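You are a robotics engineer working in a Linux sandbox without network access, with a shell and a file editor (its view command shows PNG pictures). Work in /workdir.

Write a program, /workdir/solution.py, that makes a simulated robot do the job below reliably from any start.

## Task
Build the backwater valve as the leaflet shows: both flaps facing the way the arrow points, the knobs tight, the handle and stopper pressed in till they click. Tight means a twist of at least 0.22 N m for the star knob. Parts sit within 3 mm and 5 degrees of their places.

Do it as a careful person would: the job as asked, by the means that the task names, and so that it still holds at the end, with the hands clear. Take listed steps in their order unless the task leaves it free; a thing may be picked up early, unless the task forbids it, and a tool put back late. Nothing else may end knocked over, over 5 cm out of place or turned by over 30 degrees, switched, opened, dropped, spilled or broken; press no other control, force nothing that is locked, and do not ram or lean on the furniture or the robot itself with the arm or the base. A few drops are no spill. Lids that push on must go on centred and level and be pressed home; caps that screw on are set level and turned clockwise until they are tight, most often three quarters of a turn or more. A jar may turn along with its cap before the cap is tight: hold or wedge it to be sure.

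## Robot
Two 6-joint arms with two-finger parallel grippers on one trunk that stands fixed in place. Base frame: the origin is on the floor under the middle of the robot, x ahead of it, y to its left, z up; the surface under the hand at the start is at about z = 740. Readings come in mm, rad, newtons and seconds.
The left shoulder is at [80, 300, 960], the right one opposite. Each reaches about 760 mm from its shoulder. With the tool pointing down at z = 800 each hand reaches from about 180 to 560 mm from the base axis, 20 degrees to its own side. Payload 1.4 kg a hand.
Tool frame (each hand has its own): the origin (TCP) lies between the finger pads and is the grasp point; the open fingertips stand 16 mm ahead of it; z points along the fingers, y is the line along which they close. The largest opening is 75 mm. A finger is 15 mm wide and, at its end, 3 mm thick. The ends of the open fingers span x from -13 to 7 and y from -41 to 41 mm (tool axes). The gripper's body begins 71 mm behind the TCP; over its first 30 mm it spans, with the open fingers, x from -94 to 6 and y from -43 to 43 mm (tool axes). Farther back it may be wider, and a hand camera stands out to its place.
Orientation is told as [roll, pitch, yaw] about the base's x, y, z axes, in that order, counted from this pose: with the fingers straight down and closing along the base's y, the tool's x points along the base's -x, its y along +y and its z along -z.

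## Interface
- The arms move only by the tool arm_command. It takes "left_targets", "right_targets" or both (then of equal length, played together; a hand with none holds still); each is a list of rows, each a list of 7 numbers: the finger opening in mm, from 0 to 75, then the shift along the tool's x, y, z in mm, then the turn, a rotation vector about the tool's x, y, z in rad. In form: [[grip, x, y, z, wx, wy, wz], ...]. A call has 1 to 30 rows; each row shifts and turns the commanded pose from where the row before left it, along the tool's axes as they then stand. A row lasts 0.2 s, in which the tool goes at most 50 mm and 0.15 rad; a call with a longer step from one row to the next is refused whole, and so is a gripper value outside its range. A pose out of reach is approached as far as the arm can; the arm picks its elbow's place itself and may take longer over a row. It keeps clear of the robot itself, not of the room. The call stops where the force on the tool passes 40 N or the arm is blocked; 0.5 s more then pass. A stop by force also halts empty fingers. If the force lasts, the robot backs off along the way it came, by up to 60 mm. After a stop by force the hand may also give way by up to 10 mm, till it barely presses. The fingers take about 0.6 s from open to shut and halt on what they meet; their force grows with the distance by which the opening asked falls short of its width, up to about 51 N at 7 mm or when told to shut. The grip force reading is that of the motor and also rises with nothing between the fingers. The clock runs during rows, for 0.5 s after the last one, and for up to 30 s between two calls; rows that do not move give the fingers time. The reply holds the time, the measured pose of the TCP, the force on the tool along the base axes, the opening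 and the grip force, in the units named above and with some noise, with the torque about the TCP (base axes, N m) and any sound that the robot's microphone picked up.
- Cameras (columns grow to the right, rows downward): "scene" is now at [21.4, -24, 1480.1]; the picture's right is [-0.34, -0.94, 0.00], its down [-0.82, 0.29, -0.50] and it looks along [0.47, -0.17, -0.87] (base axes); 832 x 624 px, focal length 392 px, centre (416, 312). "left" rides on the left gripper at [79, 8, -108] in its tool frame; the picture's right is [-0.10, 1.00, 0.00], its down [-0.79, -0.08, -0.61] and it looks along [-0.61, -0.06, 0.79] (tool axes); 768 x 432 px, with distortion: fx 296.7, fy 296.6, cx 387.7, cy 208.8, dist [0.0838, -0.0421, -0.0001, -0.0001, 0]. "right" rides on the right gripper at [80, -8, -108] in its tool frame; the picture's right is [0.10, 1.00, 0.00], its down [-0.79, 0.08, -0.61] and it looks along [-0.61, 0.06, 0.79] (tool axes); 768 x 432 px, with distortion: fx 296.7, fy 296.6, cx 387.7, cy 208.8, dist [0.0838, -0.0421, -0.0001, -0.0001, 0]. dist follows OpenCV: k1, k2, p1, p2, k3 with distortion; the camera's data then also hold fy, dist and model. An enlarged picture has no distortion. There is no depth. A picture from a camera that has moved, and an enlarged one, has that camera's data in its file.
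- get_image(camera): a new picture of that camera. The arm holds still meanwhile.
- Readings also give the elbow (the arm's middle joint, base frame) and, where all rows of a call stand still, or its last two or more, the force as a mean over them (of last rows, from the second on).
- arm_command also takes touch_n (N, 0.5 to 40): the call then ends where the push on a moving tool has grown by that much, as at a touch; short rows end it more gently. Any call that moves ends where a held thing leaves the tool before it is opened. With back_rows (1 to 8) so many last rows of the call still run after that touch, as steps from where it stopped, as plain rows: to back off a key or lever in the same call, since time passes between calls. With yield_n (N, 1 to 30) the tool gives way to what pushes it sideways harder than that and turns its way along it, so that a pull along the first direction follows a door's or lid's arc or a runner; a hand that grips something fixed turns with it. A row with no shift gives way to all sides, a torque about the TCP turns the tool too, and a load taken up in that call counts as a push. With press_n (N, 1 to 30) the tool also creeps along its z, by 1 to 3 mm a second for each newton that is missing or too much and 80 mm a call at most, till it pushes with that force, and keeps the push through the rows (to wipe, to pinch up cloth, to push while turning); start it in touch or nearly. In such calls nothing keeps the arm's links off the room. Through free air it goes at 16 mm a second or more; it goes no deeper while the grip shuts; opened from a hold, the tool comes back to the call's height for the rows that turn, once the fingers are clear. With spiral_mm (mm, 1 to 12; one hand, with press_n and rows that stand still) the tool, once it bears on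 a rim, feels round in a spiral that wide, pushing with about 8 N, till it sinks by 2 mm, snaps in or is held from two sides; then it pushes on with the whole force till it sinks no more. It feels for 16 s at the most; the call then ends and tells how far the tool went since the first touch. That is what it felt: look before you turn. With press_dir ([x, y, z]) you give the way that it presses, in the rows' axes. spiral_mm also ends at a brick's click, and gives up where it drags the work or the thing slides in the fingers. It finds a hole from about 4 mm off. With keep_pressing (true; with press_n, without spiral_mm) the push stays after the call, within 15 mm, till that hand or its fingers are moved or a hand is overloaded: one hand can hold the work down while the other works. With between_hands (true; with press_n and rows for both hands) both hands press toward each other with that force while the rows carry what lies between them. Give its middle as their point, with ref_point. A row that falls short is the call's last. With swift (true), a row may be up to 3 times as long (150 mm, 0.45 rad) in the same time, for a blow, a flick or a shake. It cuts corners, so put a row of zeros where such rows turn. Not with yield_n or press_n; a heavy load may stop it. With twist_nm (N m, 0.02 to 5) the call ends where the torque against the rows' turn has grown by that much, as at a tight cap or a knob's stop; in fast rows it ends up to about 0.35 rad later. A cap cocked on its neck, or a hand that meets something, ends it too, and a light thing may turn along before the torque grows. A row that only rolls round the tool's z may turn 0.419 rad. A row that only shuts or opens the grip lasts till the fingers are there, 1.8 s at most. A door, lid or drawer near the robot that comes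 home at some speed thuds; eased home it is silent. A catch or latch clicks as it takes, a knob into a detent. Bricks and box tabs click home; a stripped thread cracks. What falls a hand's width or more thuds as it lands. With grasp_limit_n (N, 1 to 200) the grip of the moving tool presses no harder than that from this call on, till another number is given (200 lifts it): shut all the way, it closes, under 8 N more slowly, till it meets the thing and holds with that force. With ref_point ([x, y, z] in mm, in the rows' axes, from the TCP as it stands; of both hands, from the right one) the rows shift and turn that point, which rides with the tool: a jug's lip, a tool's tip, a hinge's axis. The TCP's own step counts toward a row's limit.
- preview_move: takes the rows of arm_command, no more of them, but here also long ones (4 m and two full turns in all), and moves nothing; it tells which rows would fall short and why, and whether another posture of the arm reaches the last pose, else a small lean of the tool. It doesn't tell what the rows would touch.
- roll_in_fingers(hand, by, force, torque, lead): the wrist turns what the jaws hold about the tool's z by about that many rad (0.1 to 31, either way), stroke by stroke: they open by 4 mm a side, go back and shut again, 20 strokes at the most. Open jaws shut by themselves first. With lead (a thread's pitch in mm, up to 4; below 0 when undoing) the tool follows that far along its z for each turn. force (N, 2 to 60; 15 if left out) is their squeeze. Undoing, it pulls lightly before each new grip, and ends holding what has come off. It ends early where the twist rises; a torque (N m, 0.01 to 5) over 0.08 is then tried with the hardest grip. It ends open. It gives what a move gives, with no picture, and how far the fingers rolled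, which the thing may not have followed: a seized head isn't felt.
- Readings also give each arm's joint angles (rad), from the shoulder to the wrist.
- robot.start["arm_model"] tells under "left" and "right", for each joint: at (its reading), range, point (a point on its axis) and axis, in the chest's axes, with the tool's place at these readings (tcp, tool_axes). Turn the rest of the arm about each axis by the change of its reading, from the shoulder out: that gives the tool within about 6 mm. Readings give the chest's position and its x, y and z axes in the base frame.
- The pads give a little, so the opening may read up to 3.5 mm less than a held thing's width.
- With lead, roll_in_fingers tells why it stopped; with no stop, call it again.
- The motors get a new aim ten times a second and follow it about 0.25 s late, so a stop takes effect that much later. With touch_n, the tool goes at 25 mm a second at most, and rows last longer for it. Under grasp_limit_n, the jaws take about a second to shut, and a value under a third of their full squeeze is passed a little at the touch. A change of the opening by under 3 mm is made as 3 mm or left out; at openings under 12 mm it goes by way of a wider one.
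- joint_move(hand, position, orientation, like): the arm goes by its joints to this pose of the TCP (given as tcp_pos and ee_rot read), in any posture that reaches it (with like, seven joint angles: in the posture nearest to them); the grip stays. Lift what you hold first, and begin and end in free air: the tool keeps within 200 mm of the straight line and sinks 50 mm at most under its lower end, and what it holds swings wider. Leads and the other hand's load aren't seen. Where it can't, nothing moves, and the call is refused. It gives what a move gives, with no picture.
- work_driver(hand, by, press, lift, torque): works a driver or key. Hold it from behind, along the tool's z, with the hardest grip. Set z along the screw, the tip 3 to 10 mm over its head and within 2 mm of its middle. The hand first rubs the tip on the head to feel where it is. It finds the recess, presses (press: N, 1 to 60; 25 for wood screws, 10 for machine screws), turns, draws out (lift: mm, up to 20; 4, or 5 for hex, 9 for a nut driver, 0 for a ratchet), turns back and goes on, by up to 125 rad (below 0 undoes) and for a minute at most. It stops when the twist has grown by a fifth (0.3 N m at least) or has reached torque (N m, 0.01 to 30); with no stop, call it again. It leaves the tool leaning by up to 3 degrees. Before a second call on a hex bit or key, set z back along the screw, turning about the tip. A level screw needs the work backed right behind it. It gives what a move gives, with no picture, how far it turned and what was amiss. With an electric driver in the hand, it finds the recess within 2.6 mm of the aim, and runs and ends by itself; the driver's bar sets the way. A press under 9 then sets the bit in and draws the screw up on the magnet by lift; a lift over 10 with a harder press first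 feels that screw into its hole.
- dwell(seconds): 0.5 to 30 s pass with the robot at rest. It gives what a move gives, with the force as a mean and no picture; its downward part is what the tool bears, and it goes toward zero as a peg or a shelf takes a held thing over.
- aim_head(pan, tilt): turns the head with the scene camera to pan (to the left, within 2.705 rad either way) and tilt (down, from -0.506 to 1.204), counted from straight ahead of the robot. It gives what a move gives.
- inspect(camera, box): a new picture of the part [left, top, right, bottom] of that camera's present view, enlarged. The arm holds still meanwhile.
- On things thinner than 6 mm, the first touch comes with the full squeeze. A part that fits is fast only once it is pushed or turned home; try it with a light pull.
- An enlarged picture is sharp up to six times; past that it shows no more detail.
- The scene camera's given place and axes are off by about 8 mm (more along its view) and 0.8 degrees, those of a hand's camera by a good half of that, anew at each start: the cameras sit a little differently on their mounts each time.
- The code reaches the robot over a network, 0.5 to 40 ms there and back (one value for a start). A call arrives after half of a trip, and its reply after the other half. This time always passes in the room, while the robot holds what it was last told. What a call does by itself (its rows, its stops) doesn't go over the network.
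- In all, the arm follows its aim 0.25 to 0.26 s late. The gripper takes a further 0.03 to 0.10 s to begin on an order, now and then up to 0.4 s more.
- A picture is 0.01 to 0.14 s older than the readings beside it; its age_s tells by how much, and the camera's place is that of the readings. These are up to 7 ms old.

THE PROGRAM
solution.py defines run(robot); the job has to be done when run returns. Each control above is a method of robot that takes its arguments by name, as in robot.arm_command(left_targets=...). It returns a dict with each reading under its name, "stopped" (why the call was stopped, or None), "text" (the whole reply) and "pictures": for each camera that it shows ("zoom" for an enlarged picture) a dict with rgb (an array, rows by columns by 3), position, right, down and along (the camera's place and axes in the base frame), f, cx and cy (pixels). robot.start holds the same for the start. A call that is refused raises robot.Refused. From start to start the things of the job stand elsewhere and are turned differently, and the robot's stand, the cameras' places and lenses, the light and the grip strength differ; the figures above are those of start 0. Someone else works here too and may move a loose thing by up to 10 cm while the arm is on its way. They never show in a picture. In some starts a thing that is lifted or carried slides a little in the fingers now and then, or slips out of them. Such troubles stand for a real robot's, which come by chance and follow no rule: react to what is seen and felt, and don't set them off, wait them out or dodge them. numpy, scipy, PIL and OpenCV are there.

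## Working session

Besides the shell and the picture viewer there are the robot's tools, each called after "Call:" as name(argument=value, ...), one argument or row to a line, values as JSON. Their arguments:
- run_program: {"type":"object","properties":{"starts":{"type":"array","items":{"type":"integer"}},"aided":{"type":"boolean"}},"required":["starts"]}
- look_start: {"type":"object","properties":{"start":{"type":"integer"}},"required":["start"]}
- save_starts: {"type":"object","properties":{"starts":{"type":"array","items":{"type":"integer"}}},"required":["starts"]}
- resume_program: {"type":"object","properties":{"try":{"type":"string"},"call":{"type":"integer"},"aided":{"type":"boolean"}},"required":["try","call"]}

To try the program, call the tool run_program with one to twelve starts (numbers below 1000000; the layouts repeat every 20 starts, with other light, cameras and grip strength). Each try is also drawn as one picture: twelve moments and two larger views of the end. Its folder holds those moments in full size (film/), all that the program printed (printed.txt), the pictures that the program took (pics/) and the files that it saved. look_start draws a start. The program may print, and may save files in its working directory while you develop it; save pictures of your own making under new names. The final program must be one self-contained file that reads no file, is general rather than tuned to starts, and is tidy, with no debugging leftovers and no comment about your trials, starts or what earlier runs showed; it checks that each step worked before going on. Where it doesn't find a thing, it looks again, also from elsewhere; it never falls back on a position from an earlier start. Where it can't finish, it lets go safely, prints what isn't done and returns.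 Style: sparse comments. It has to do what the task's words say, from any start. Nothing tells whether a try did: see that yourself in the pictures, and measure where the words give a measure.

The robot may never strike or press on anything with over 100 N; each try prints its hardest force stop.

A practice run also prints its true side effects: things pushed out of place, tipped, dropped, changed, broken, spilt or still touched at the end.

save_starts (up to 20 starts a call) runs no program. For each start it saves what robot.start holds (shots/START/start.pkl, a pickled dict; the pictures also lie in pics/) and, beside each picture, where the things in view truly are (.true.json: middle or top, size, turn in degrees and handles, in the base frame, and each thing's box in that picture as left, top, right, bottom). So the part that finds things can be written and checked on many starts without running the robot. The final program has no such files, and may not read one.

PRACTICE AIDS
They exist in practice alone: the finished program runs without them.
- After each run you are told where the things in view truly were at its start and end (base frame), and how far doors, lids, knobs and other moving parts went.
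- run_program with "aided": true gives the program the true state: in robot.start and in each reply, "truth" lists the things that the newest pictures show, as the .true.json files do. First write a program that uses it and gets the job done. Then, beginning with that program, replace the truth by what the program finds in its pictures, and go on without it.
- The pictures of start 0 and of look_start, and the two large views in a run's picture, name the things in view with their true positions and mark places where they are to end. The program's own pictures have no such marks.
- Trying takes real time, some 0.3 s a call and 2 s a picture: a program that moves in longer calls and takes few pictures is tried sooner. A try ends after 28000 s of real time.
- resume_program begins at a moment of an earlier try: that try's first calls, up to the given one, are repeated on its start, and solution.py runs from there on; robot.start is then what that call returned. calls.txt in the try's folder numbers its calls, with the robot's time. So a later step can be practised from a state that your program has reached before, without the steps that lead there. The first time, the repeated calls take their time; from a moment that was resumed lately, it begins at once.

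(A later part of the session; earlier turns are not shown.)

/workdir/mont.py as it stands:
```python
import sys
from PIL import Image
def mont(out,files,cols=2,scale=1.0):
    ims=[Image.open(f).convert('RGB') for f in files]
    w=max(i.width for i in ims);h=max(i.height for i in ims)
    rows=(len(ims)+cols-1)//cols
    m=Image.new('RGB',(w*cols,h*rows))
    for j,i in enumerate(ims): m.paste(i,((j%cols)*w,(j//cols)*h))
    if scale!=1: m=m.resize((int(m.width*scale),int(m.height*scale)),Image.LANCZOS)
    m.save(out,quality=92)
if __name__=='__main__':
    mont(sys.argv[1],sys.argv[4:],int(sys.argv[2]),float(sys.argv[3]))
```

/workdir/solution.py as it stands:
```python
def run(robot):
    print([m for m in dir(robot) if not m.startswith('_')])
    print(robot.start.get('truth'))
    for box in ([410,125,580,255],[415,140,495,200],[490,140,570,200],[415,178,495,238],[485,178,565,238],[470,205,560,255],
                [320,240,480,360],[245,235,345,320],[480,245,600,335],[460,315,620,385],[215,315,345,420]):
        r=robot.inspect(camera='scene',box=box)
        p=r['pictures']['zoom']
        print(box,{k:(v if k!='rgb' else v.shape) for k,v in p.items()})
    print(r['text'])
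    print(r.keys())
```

View /workdir/tmp/a.jpg

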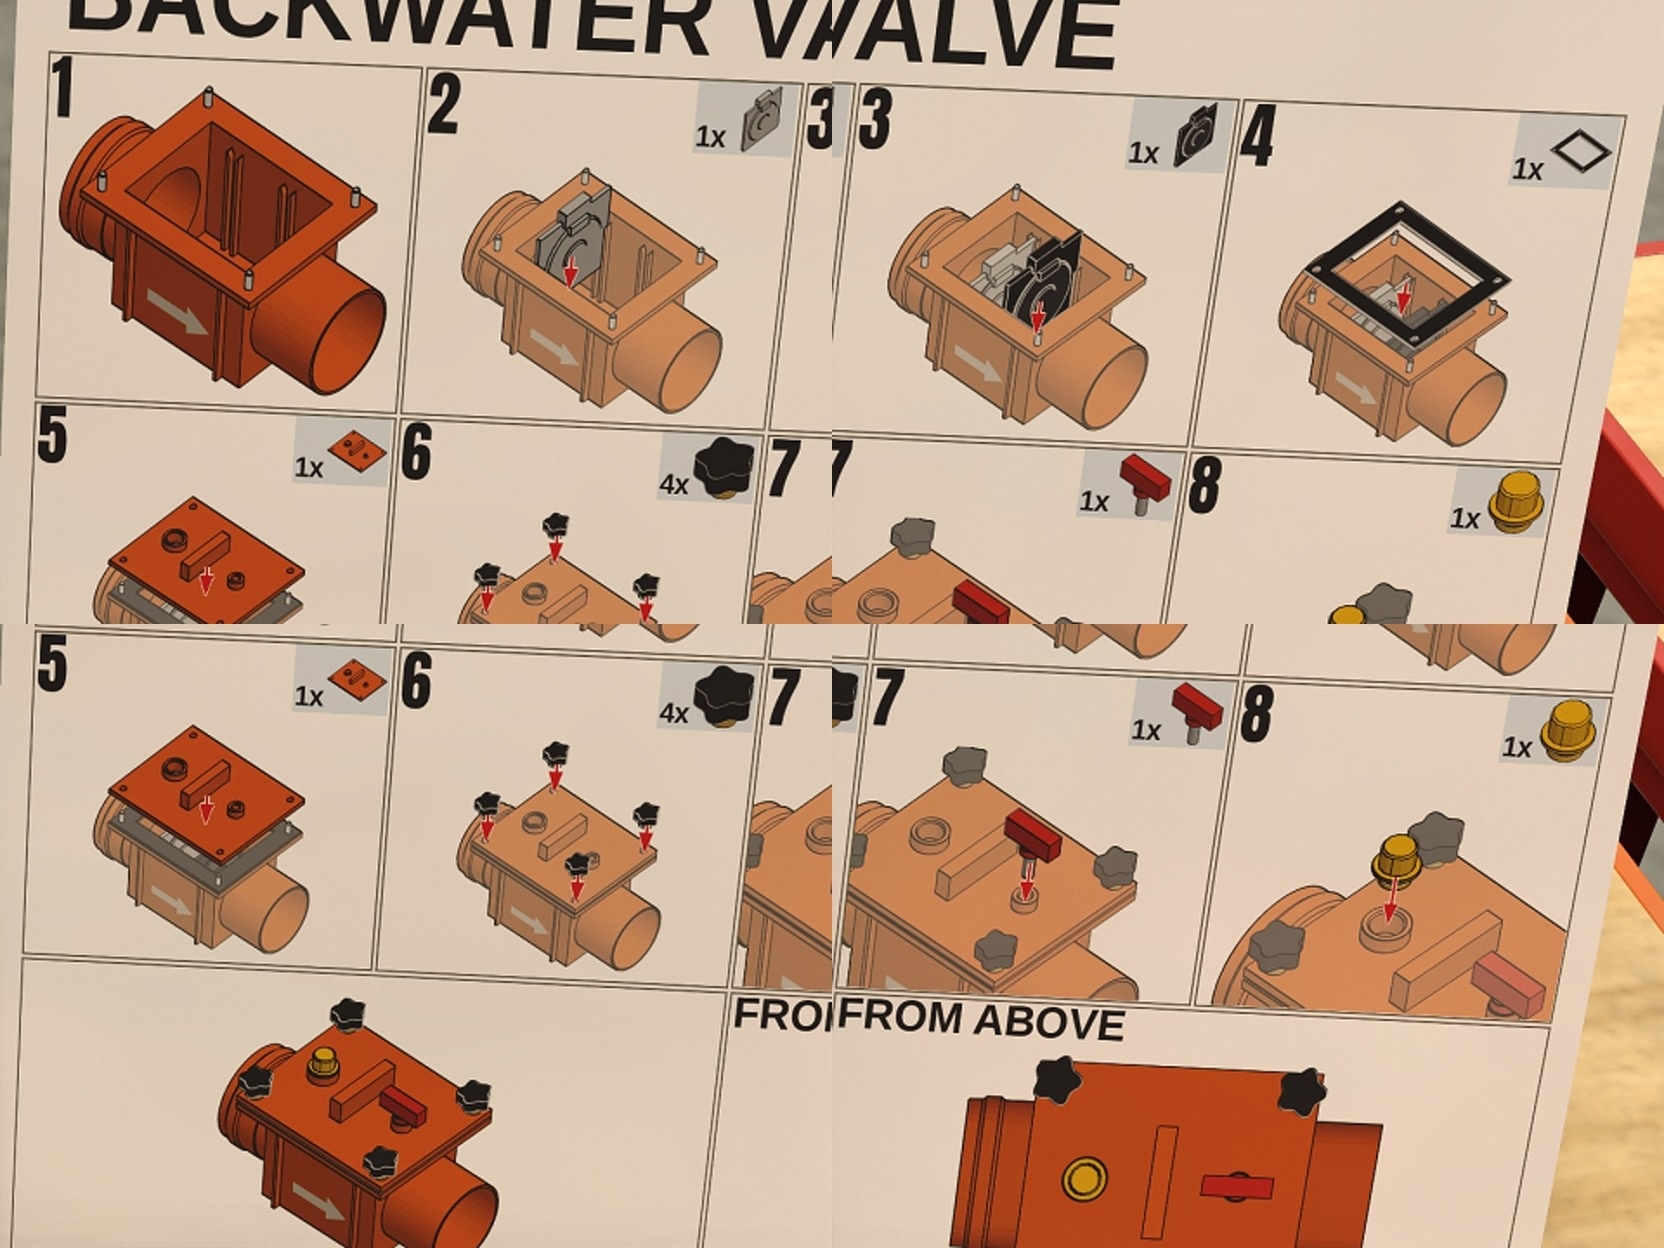

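View /workdir/tmp/b.jpg

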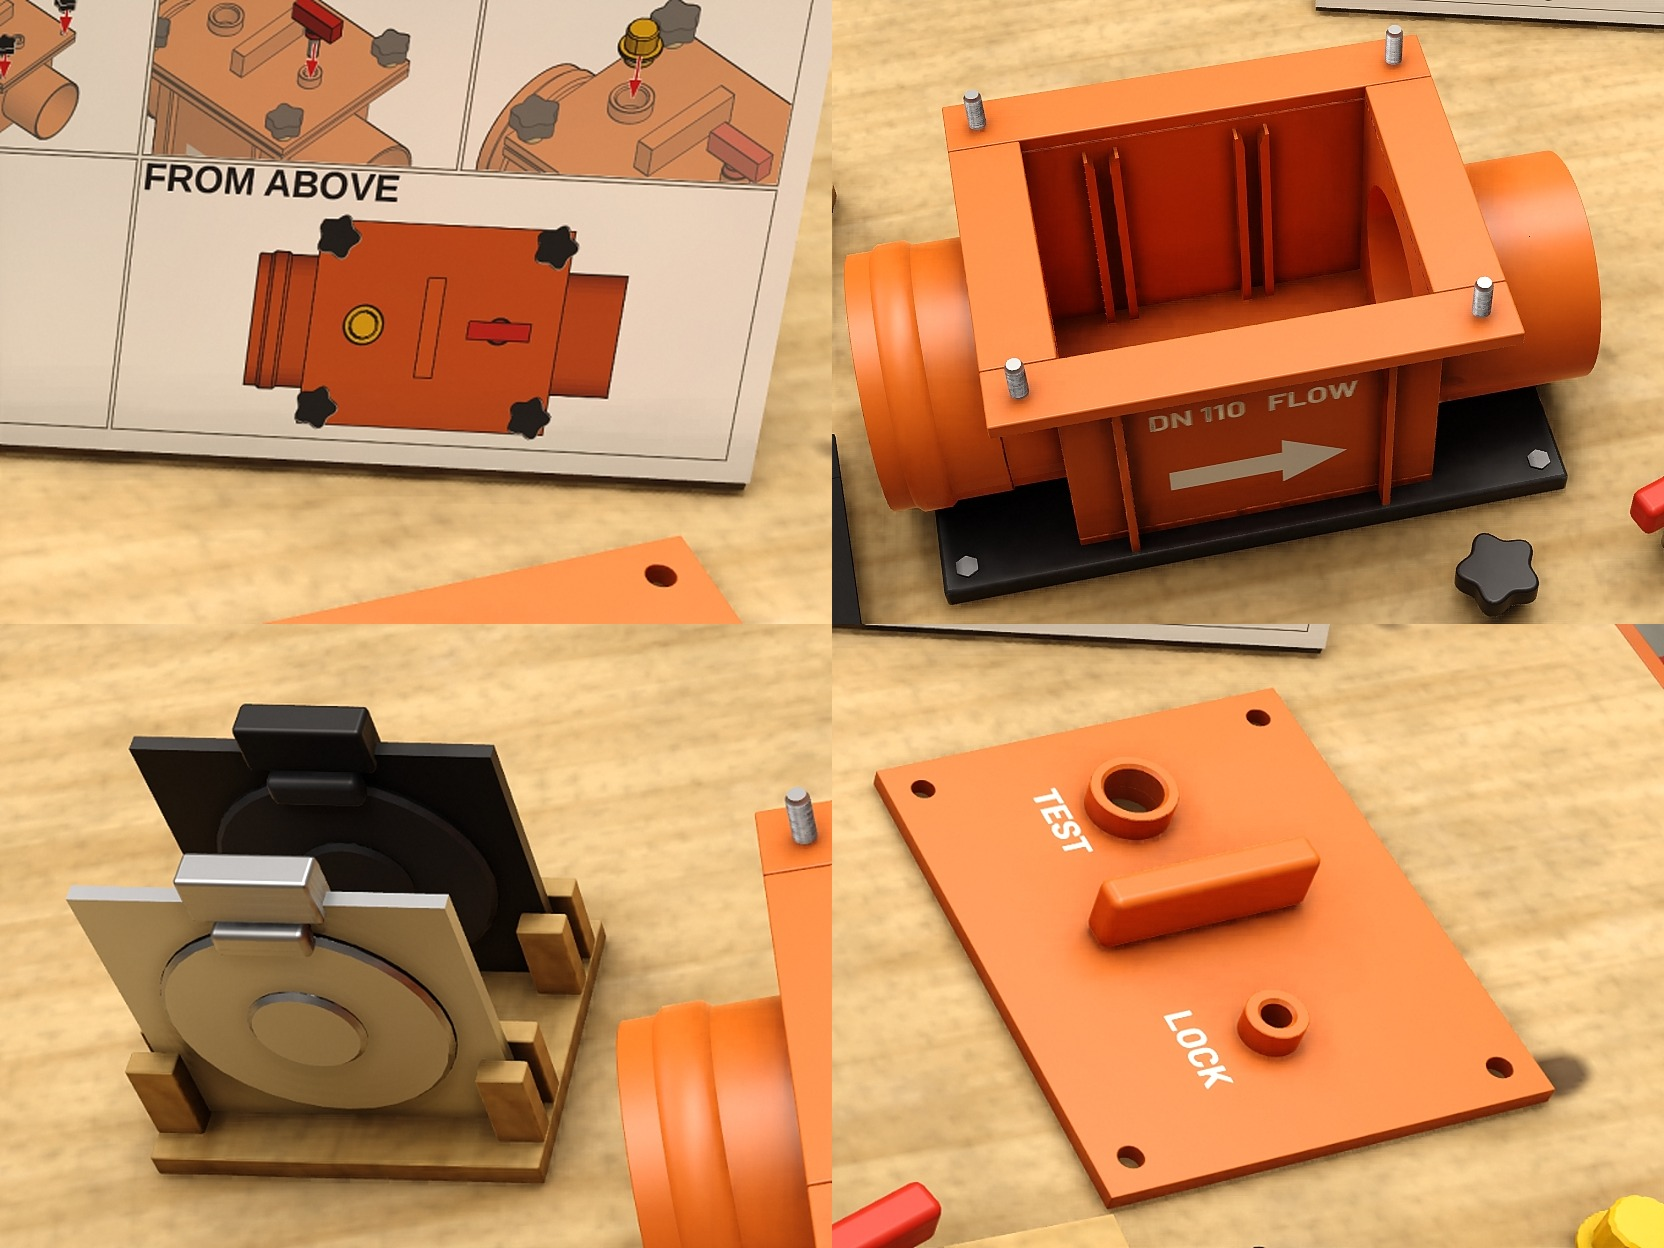

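View /workdir/tmp/c.jpg

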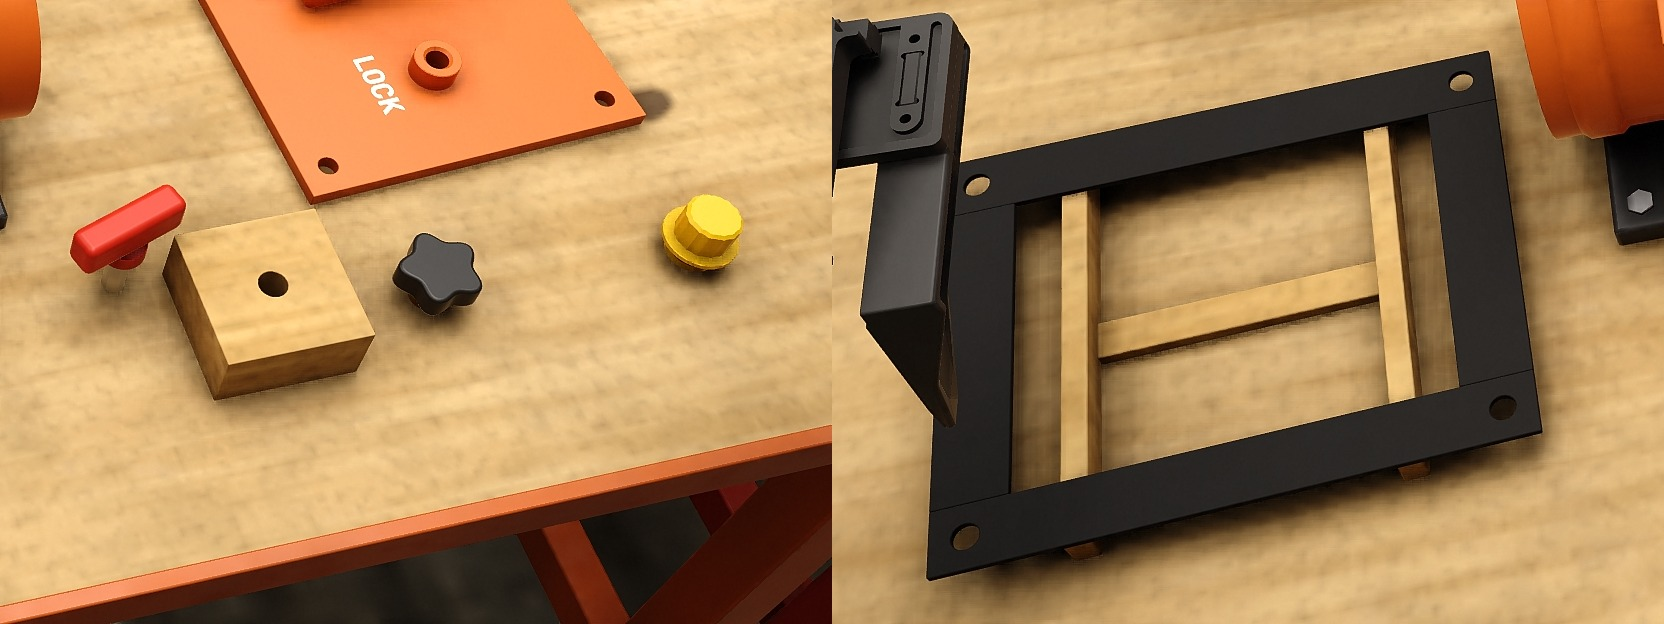

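View /workdir/runs/002_start1/film.png

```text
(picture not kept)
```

```bash
cd /workdir; python3 -c "
from PIL import Image
import os
ids=[4,5,6,8,9,10,11,12,13,14,15,16,17,18,19]
im=Image.new('RGB',(4*520,4*330))
for j,i in enumerate(ids):
    im.paste(Image.open(f'shots/{i}/pics/000_scene.png').crop((150,110,670,440)),((j%4)*520,(j//4)*330))
im.save(f'tmp/a.jpg',quality=90)
"
```

```text
(no output)
```

View /workdir/tmp/a.jpg

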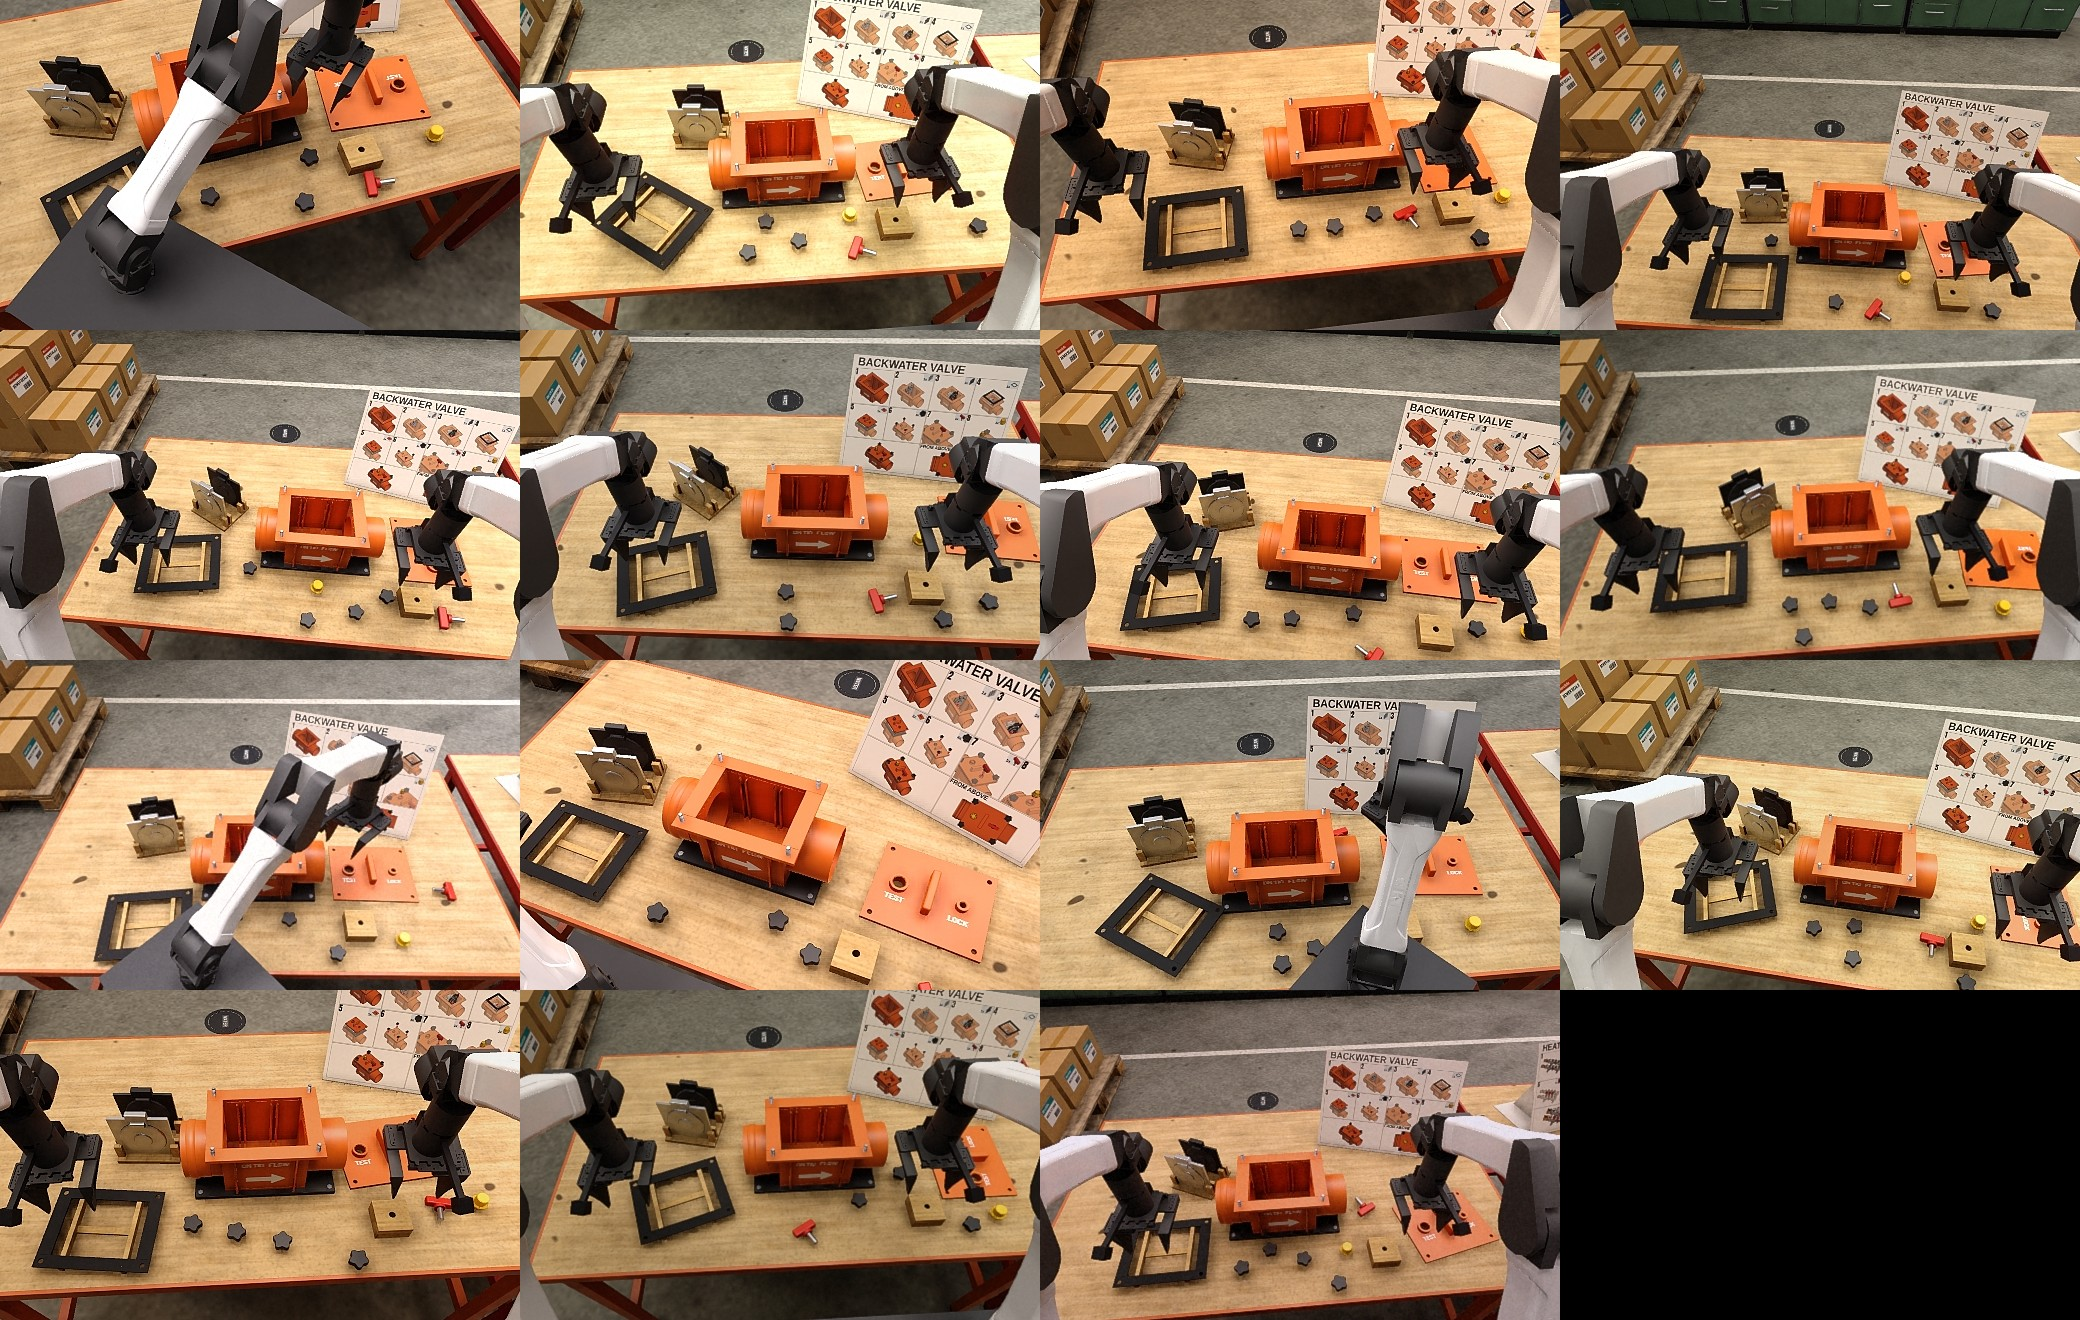

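```bash
cd /workdir; mkdir -p src
python3 - <<'E'
import pickle,numpy as np,os
np.set_printoptions(precision=2,suppress=True,linewidth=150)
for i in [0,1,4,14,15]:
    d=pickle.load(open(f'/workdir/shots/{i}/start.pkl','rb'))
    for h in ['left','right']:
        m=d['arm_model'][h]; P=np.array(m['point']);A=np.array(m['axis']);q=np.array(m['at']);R=np.array(m['tool_axes']);t=np.array(m['tcp'])
        # wrist point
        M=np.c_[A[5],-A[6]]; s=np.linalg.lstsq(M,P[6]-P[5],rcond=None)[0]; W=P[5]+s[0]*A[5]
        print(i,h,q,'L1',np.linalg.norm(P[3]-P[1]).round(2),'L2',np.linalg.norm(P[4]-P[3]).round(2),'L3',np.linalg.norm(W-P[4]).round(2),'W in tool',R@(W-t),'ax6',R@A[6], 'read',np.array(d[h+'_tcp_pos'])-np.array(d['chest position'])-t)
        u=P[3]-P[1];f=P[4]-P[3];w=W-P[4]
        rad=np.cross(A[1],[0,0,1.])
        ang=lambda v:np.arctan2(v@rad,v[2])
        print('    off',round(ang(u)-q[1],4),round(ang(f)-q[1]-q[3],4),round((ang(w)-q[1]-q[3]-q[4]+np.pi)%(2*np.pi)-np.pi,4),'heading',round(np.arctan2(rad[1],rad[0]),4))
E
```

```text
0 left [ 0.    0.47  0.    1.62  1.05  1.57 -0.  ] L1 264.0 L2 252.26 L3 74.01 W in tool [ -44.04   -0.03 -166.38] ax6 [ 0. -0. -1.] read [ 0.2 -0.1  0. ]
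    off -0.0 -0.2404 -0.0001 heading -0.0012
0 right [-0.    0.15  0.    2.06  0.93  1.57 -0.  ] L1 264.02 L2 252.23 L3 74.0 W in tool [ -44.     -0.01 -166.28] ax6 [ 0. -0.  1.] read [0.1 0.1 0.1]
    off 0.0001 -0.24 0.0005 heading -0.0008
1 left [ 0.    0.47  0.    1.62  1.05  1.57 -0.  ] L1 263.95 L2 252.25 L3 74.02 W in tool [ -44.      0.09 -166.35] ax6 [-0. -0. -1.] read [ 0.1  0.  -0.1]
    off 0.0 -0.2404 0.0005 heading -0.0013
1 right [-0.77  0.48  0.    1.61  1.05  1.58 -0.77] L1 264.02 L2 252.27 L3 74.0 W in tool [ -43.98    0.07 -166.29] ax6 [-0.  0.  1.] read [ 0.  -0.1  0. ]
    off -0.0002 -0.2398 0.0004 heading -0.774
4 left [0.22 0.9  0.   0.9  1.33 1.57 0.22] L1 263.97 L2 252.24 L3 74.01 W in tool [ -44.02   -0.04 -166.29] ax6 [ 0. -0. -1.] read [ 0.  -0.2  0.1]
    off 0.0002 -0.2404 -0.0005 heading -0.217
4 right [-0.    0.47  0.    1.62  1.04  1.57 -0.  ] L1 264.0 L2 252.28 L3 73.97 W in tool [ -43.99   -0.05 -166.34] ax6 [ 0. -0.  1.] read [-0.1 -0.2  0.3]
    off -0.0001 -0.2399 -0.0008 heading -0.0011
14 left [-1.08  0.41  0.    1.7   1.02  1.58 -1.08] L1 263.96 L2 252.34 L3 74.03 W in tool [ -43.9    -0.08 -166.31] ax6 [ 0. -0. -1.] read [ 0.2  0.4 -0.1]
    off -0.0003 -0.2403 0.0016 heading 1.0843
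14 right [ 0.    0.47  0.    1.62  1.04  1.57 -0.  ] L1 263.96 L2 252.26 L3 73.94 W in tool [ -43.97   -0.08 -166.3 ] ax6 [ 0. -0.  1.] read [0.2 0.4 0.1]
    off -0.0 -0.2404 -0.0002 heading 0.0001
15 left [-0.    0.47  0.    1.62  1.05  1.57 -0.  ] L1 264.0 L2 252.32 L3 74.01 W in tool [ -43.98    0.03 -166.36] ax6 [ 0. -0. -1.] read [-0.2 -0.  -0.2]
    off -0.0002 -0.2404 0.0001 heading 0.0011
15 right [-1.08  0.4   0.    1.72  1.01  1.57 -1.08] L1 264.03 L2 252.2 L3 73.97 W in tool [ -44.08   -0.03 -166.3 ] ax6 [-0. -0.  1.] read [ 0.  -0.2 -0.1]
    off 0.0003 -0.2402 -0.0004 heading -1.0806
```

```bash
cd /workdir; cat > src/geo.py <<'E'
import math
import time

import cv2
import numpy as np
from scipy import ndimage
from scipy.optimize import least_squares
from scipy.spatial.transform import Rotation

# ---------------------------------------------------------------- geometry (mm, rad)

UP = np.array([0.0, 0.0, 1.0])
DOWN_POSE = np.diag([-1.0, 1.0, -1.0])
rad, deg = math.radians, math.degrees


def vec(*a):
    return np.array(a, float)


def unit(v):
    return v / max(np.linalg.norm(v), 1e-12)


def wrap(a, period=2 * math.pi):
    return (a + period / 2) % period - period / 2


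def rot(w):
    return cv2.Rodrigues(np.asarray(w, float).reshape(3, 1))[0]


def rotvec(R):
    return Rotation.from_matrix(np.array(R[:3, :3])).as_rotvec()


def rx(a):
    c, s = math.cos(a), math.sin(a)
    return np.array([[1, 0, 0], [0, c, -s], [0, s, c]])


def ry(a):
    c, s = math.cos(a), math.sin(a)
    return np.array([[c, 0, s], [0, 1, 0], [-s, 0, c]])


def rz(a):
    c, s = math.cos(a), math.sin(a)
    return np.array([[c, -s, 0], [s, c, 0], [0, 0, 1]])


def pose(p=(0, 0, 0), R=None):
    T = np.eye(4)
    T[:3, 3] = p
    if R is not None:
        T[:3, :3] = R
    return T


def inv(T):
    return pose(-T[:3, :3].T @ T[:3, 3], T[:3, :3].T)


def apply(T, P):
    return np.asarray(P, float) @ T[:3, :3].T + T[:3, 3]


def shifted(T, d):
    return pose(T[:3, 3] + d, T[:3, :3])


def turned(T, R, about):
    return pose(about + R @ (T[:3, 3] - about), R @ T[:3, :3])


def yaw_of(T):
    return math.atan2(T[1, 0], T[0, 0])


def tilt_of(T):
    return math.acos(min(1.0, max(-1.0, T[2, 2])))


def gap(A, B):
    return np.linalg.norm(A[:3, 3] - B[:3, 3]), np.linalg.norm(rotvec(A[:3, :3].T @ B[:3, :3]))


def blend(A, B, s):
    return pose(A[:3, 3] + s * (B[:3, 3] - A[:3, 3]), A[:3, :3] @ rot(s * rotvec(A[:3, :3].T @ B[:3, :3])))


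def tool_axes(yaw, lean=0.0, side=0.0):
    """Fingers down, leaning forward by lean and to the left by side, then turned by yaw."""
    return rz(yaw) @ ry(-lean) @ rx(side) @ DOWN_POSE


# ---------------------------------------------------------------- arm kinematics

UPPER, FORE, WRIST, FORE_BEND = 264.0, 252.25, 74.0, 0.2402
WRIST_IN_TOOL = vec(-44.0, 0.0, -166.3)


class Kinematics:
    """Joints: heading, shoulder, elbow, wrist pitch, wrist yaw (0 straight), roll; signs as on the right arm."""

    def __init__(self, start, hand):
        model = start["arm_model"][hand]
        points = np.array(model["point"])
        self.base = vec(points[0, 0], points[0, 1], points[1, 2] + start["chest position"][2])
        self.offset = float(np.linalg.norm(points[1, :2] - points[0, :2]))
        self.sign = 1.0 if hand == "right" else -1.0
        limits = np.array(model["range"])
        ends = np.array([self.from_reading(limits[:, k]) for k in (0, 1)])
        self.low, self.high = ends.min(0), ends.max(0)
        self.low[2] = FORE_BEND

    def from_reading(self, a):
        s = self.sign
        return vec(s * a[0], a[1], a[3], a[4], s * (a[5] - math.pi / 2), s * a[6])

    def to_reading(self, q):
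        s = self.sign
        return [s * q[0], q[1], 0.0, q[2], q[3], s * q[4] + math.pi / 2, s * q[5]]

    def chain(self, q):
        """Shoulder, elbow, wrist pitch and wrist points, and the tool's pose."""
        H = rz(q[0])
        pts = [self.base + H[:, 0] * self.offset]
        for length, a in ((UPPER, q[1]), (FORE, q[1] + q[2] - FORE_BEND), (WRIST, q[1] + q[2] + q[3])):
            pts.append(pts[-1] + H @ vec(math.sin(a), 0, math.cos(a)) * length)
        R = H @ ry(q[1] + q[2] + q[3]) @ rx(q[4]) @ rz(q[5])
        return np.array(pts), pose(pts[-1] - R @ WRIST_IN_TOOL, R)

    def forward(self, q):
        return self.chain(q)[1]

    def solve(self, T):
        """Joints for a tool pose, and how far (rad) they stay from their limits; below 0 when out of reach."""
        R = T[:3, :3]
        w = T[:3, 3] + R @ WRIST_IN_TOOL - self.base
        h = math.atan2(w[1], w[0])
        L = rz(-h) @ R
        pitch = math.atan2(L[0, 2], L[2, 2]) % (2 * math.pi)
        r = math.hypot(w[0], w[1]) - self.offset - WRIST * math.sin(pitch)
        z = w[2] - WRIST * math.cos(pitch)
        d = math.hypot(r, z)
        c = (d * d - UPPER ** 2 - FORE ** 2) / (2 * UPPER * FORE)
        bend = math.acos(min(1.0, max(-1.0, c)))
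        q2 = math.atan2(r, z) - math.atan2(FORE * math.sin(bend), UPPER + FORE * math.cos(bend))
        q3 = bend + FORE_BEND
        q = vec(h, q2, q3, wrap(pitch - q2 - q3), -math.asin(min(1.0, max(-1.0, L[1, 2]))), math.atan2(L[1, 0], L[1, 1]))
        if c > 1:
            return q, (UPPER + FORE - d) / 100
        return q, float(min((q - self.low).min(), (self.high - q).min()))
E
cat > tmp/t.py <<'E'
import sys,pickle; sys.path.insert(0,'src')
from geo import *
np.set_printoptions(precision=3,suppress=True,linewidth=150)
for i in [0,1,4,14,15]:
    d=pickle.load(open(f'/workdir/shots/{i}/start.pkl','rb'))
    for h in ['left','right']:
        k=Kinematics(d,h); q=k.from_reading(d[h+'_joint angles']); T=k.forward(q)
        Rr=Rotation.from_euler('xyz',d[h+'_ee_rot']).as_matrix()@DOWN_POSE
        print(i,h,T[:3,3]-d[h+'_tcp_pos'],rotvec(T[:3,:3].T@Rr),k.solve(T)[0]-q)
q=vec(.3,.5,1.4,.7,.5,-.9); print(k.solve(k.forward(q)),k.low,k.high)
E
python3 tmp/t.py
```

```text
0 left [ 0.118 -0.358  0.063] [0.    0.001 0.   ] [-0.  0. -0.  0. -0. -0.]
0 right [-0.124 -0.021 -0.367] [ 0.001 -0.     0.002] [ 0.  0.  0. -0.  0.  0.]
1 left [-0.035 -0.358  0.658] [-0.001 -0.    -0.001] [-0.  0. -0.  0.  0. -0.]
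1 right [0.671 0.035 0.222] [-0.001  0.002  0.002] [ 0. -0. -0.  0. -0.  0.]
4 left [0.37  0.456 0.076] [-0.001  0.002  0.   ] [ 0.  0. -0.  0.  0.  0.]
4 right [-0.093 -0.2   -0.041] [ 0.001 -0.    -0.002] [ 0. -0.  0.  0.  0.  0.]
14 left [-0.154 -0.274  0.179] [-0.001 -0.001  0.   ] [ 0. -0.  0.  0.  0.  0.]
14 right [-0.283 -0.221 -0.037] [-0.     0.001 -0.   ] [ 0. -0. -0.  0.  0.  0.]
15 left [0.358 0.28  0.147] [ 0.    -0.     0.001] [ 0. -0.  0. -0.  0.  0.]
15 right [ 0.163  0.306 -0.04 ] [-0.001  0.    -0.   ] [ 0. -0.  0.  0. -0.  0.]
(array([ 0.3,  0.5,  1.4,  0.7,  0.5, -0.9]), 0.8358899999999998) [-2.583 -1.536  0.24  -1.536 -1.536 -2.059] [3.019 2.059 3.054 1.536 1.536 2.059]
```

```bash
cd /workdir; cat > src/dev0.py <<'E'

import pickle,os
np.set_printoptions(precision=2,suppress=True,linewidth=170)
LOG=[]
def readpose(r,h):
    return pose(r[h+'_tcp_pos'],Rotation.from_euler('xyz',r[h+'_ee_rot']).as_matrix()@DOWN_POSE)
class A:
    def __init__(s,robot,h):
        s.r=robot;s.h=h;s.k=Kinematics(robot.start,h);s.cmd=readpose(robot.start,h);s.g=75;s.last=robot.start
    def rows(s,T,step=40,ang=.12,n=None):
        d,a=gap(s.cmd,T);n=n or max(1,math.ceil(max(d/step,a/ang)))
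        rows=[];prev=s.cmd
        for i in range(1,n+1):
            X=blend(s.cmd,T,i/n);D=inv(prev)@X;prev=X
            rows.append([s.g,*map(float,D[:3,3]),*map(float,rotvec(D))])
        return rows
    def go(s,T,tag='',show=True,step=40,ang=.12,n=None,hold=0,**kw):
        rows=s.rows(T,step,ang,n)+[[s.g,0,0,0,0,0,0]]*hold
        t0=time.time()
        for i in range(0,len(rows),30):
            r=s.r.arm_command(**{s.h+'_targets':rows[i:i+30]},**kw)
        s.cmd=T;s.last=r;s.report(tag,len(rows),time.time()-t0,show)
        return r
    def report(s,tag,n=0,dt=0,show=True):
        r=s.last;M=readpose(r,s.h);q=s.k.from_reading(r[s.h+'_joint angles']);qc,m=s.k.solve(s.cmd)
        LOG.append(dict(tag=tag,h=s.h,cmd=s.cmd,M=M,q=q,qc=qc,f=r[s.h+'_contact_force'],tq=r[s.h+'_ft_torque'],t=r['time_s']))
        if show: print(tag,n,'t',r['time_s'],'real %.1f'%dt,'dp',M[:3,3]-s.cmd[:3,3],'dq deg',np.degrees(q-qc),'m %.2f'%m,'F',r[s.h+'_contact_force'],r['stopped'] or '',list(r.get('pictures',{})) or '')
    def pic(s,tag,box=None):
        r=s.r.get_image(camera=s.h) if box is None else s.r.inspect(camera=s.h,box=box)
        p=dict(r['pictures'][s.h if box is None else 'zoom']);
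        LOG.append(dict(tag=tag,h=s.h,pic=p,M=readpose(s.last,s.h),q=s.k.from_reading(s.last[s.h+'_joint angles']),keys=list(r.keys())))
def save(): pickle.dump(LOG,open('log.pkl','wb'))
E
cat > tmp/exp.py <<'E'
def run(robot):
    print(os.getcwd())
    R=A(robot,'right')
    T=shifted(R.cmd,vec(0,0,150));r=R.go(T,'up');print(r['text']);print(r.keys())
    T=pose((430,-200,1040),tool_axes(.3,rad(30)));R.go(T,'view');R.pic('v0')
    for i in range(2): R.go(T,'zero')
    R.last=robot.dwell(seconds=2);R.report('dwell')
    for ax in range(3):
        for s in (1,1,1,1,1,1,-1,-1,-1,-1,-1,-1):
            T=shifted(T,np.eye(3)[ax]*s*2);R.go(T,'s%d%+d'%(ax,s))
    for i,(p,y,l) in enumerate([((480,-100,1050),.5,30),((520,-250,1020),1.0,30),((560,-100,1020),.3,45),((480,-60,980),.3,45),((400,-60,900),.3,30),((400,-300,900),0,0),((400,-450,900),-.5,10),((500,-400,900),-.2,15),((500,-300,900),1.2,15)]):
        T=pose(p,tool_axes(y,rad(l)));R.go(T,'view');R.pic('v%d'%(i+1))
    print(LOG[-1]['keys'])
    save()
E
cat src/geo.py src/dev0.py tmp/exp.py > solution.py
```

```text
(no output)
```

Call:
run_program(
  starts=[1],
  aided=true,
)

```text
start 1: the program ran to its end; ended at 48 s after 60 calls; force stops 0; side effects: none; picture: runs/003_start1/film.png
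truly, at the start (base frame, mm): steel flap gate middle [682.0, 186.0, 815.0], turned 166.0 degrees; black flap gate middle [749.0, 169.0, 815.0], turned 166.0 degrees; lid gasket middle [492.0, 208.0, 757.0], turned -87.0 degrees; backwater valve lid middle [588.0, -475.0, 758.0], turned -177.0 degrees; star knob middle [379.0, -66.0, 753.0], turned -54.0 degrees; star knob middle [345.0, -141.0, 753.0], turned 150.0 degrees; star knob middle [410.0, -425.0, 753.0], turned -139.0 degrees; star knob middle [440.0, -189.0, 753.0], turned 155.0 degrees; locking handle middle [450.0, -280.0, 769.0], turned -72.0 degrees; test stopper middle [406.0, -558.0, 756.0], turned 105.0 degrees; gasket rest middle [492.0, 208.0, 748.0], turned -87.0 degrees; lever block middle [415.0, -340.0, 757.0], turned -90.0 degrees; gate rack middle [720.0, 176.0, 762.0], turned -14.0 degrees
truly, at the end (base frame, mm): steel flap gate middle [682.0, 186.0, 815.0], turned 166.0 degrees; black flap gate middle [749.0, 169.0, 815.0], turned 166.0 degrees; lid gasket middle [492.0, 208.0, 757.0], turned -87.0 degrees; backwater valve lid middle [588.0, -475.0, 758.0], turned -177.0 degrees; star knob middle [379.0, -66.0, 753.0], turned -54.0 degrees; star knob middle [345.0, -141.0, 753.0], turned 150.0 degrees; star knob middle [410.0, -425.0, 753.0], turned -139.0 degrees; star knob middle [440.0, -189.0, 753.0], turned 155.0 degrees; locking handle middle [450.0, -280.0, 769.0], turned -72.0 degrees; lever block middle [415.0, -340.0, 757.0], turned -90.0 degrees; gasket rest middle [492.0, 208.0, 748.0], turned -87.0 degrees; gate rack middle [720.0, 176.0, 762.0], turned -14.0 degrees; backwater valve leaflet middle [877.0, -422.0, 873.0], turned -107.0 degrees
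 -0.95  6.47 -5.88  0.49  0.54] m 0.53 F [-1.2, 0.0, 0.5]  
s2+1 1 t 26.7 real 0.5 dp [  0.2   2.  -23.8] dq deg [ 0.45 -1.04  6.75 -6.07  0.49  0.54] m 0.52 F [0.7, -0.2, -0.9]  
s2+1 1 t 27.4 real 0.4 dp [  0.6   1.7 -22.6] dq deg [ 0.33 -1.03  6.47 -5.86  0.49  0.54] m 0.51 F [-1.5, -0.2, -1.3]  
s2+1 1 t 28.1 real 0.6 dp [  0.1   1.9 -23.8] dq deg [ 0.45 -1.13  6.94 -6.11  0.49  0.54] m 0.50 F [-0.6, 0.9, -0.6]  
s2+1 1 t 28.8 real 0.4 dp [ -0.5   1.2 -24.7] dq deg [ 0.33 -1.35  7.24 -6.2   0.38  0.42] m 0.49 F [-0.2, 1.0, 0.1]  
s2+1 1 t 29.6 real 0.4 dp [ -0.1   1.2 -23.2] dq deg [ 0.28 -1.35  7.03 -6.11  0.38  0.42] m 0.49 F [-1.1, 0.0, -0.7]  
s2-1 1 t 30.3 real 0.4 dp [ -0.1   0.2 -22.5] dq deg [ 0.16 -1.24  6.72 -5.74  0.38  0.31] m 0.49 F [0.6, 0.2, 0.4]  
s2-1 1 t 31.0 real 0.4 dp [ -1.    0.8 -23. ] dq deg [ 0.28 -1.13  6.65 -5.54  0.38  0.31] m 0.50 F [0.9, -0.7, 0.1]  
s2-1 1 t 31.7 real 0.5 dp [ -1.3   0.7 -23.5] dq deg [ 0.28 -1.14  6.76 -5.52  0.38  0.31] m 0.51 F [0.7, 0.4, 1.1]  
s2-1 1 t 32.4 real 0.4 dp [ -1.5   1.3 -23.3] dq deg [ 0.33 -1.04  6.58 -5.44  0.38  0.31] m 0.52 F [0.5, -0.1, 0.8]  
s2-1 1 t 33.2 real 0.3 dp [ -1.6   1.3 -23.2] dq deg [ 0.33 -1.01  6.47 -5.48  0.38  0.31] m 0.53 F [1.0, 0.4, -0.5]  
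s2-1 1 t 33.9 real 0.3 dp [ -1.5   1.6 -23.2] dq deg [ 0.45 -1.03  6.53 -5.52  0.38  0.31] m 0.54 F [0.6, -0.3, 0.6]  
view 3 t 35.0 real 0.5 dp [ -1.5   2.5 -21.8] dq deg [ 0.49 -2.39  8.87 -6.7   0.34  0.48] m 0.37 F [-2.4, -1.9, -2.2]  
view 5 t 36.8 real 0.9 dp [  0.4   2.5 -22.9] dq deg [ 0.59 -2.65  9.75 -7.79  0.8   0.67] m 0.19 F [-2.7, -0.9, 0.0]  
view 7 t 38.7 real 0.9 dp [ -0.4  -0.1 -23.2] dq deg [ 0.12 -0.76  6.48 -5.92  0.14 -0.51] m 0.86 F [0.0, -0.2, 0.8]  
view 3 t 39.9 real 0.6 dp [ -0.9   2.9 -24.5] dq deg [ 0.56  1.11  4.23 -5.28  0.46  0.09] m 1.09 F [2.2, 0.6, -0.1]  
view 3 t 41.0 real 0.6 dp [ -0.1   0.4 -22.6] dq deg [ 0.23  1.71  3.37 -5.25  0.46 -0.23] m 1.03 F [-0.7, -1.1, 0.1]  
view 6 t 42.8 real 1.0 dp [  0.1  -0.6 -23.2] dq deg [ 0.    1.13  3.69 -5.08  0.3   0.29] m 0.43 F [-2.2, -0.2, -0.7]  
view 5 t 44.3 real 0.8 dp [  0.2  -2.9 -22.4] dq deg [-0.19  1.37  3.33 -4.97  0.29 -0.41] m 0.61 F [1.3, 0.4, 0.2]  
view 3 t 45.5 real 0.6 dp [ -0.8  -0.1 -22.8] dq deg [ 0.09  0.52  4.41 -5.04  0.25  0.21] m 0.57 F [-3.1, 0.6, -0.4]  
view 12 t 48.4 real 1.5 dp [ -0.5  -0.3 -21.8] dq deg [ 0.07  0.17  4.67 -5.35  0.46  0.25] m 0.39 F [2.1, 0.7, -0.5]  
['stopped', 'text', 'taken', 'truth', 'pictures']
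```

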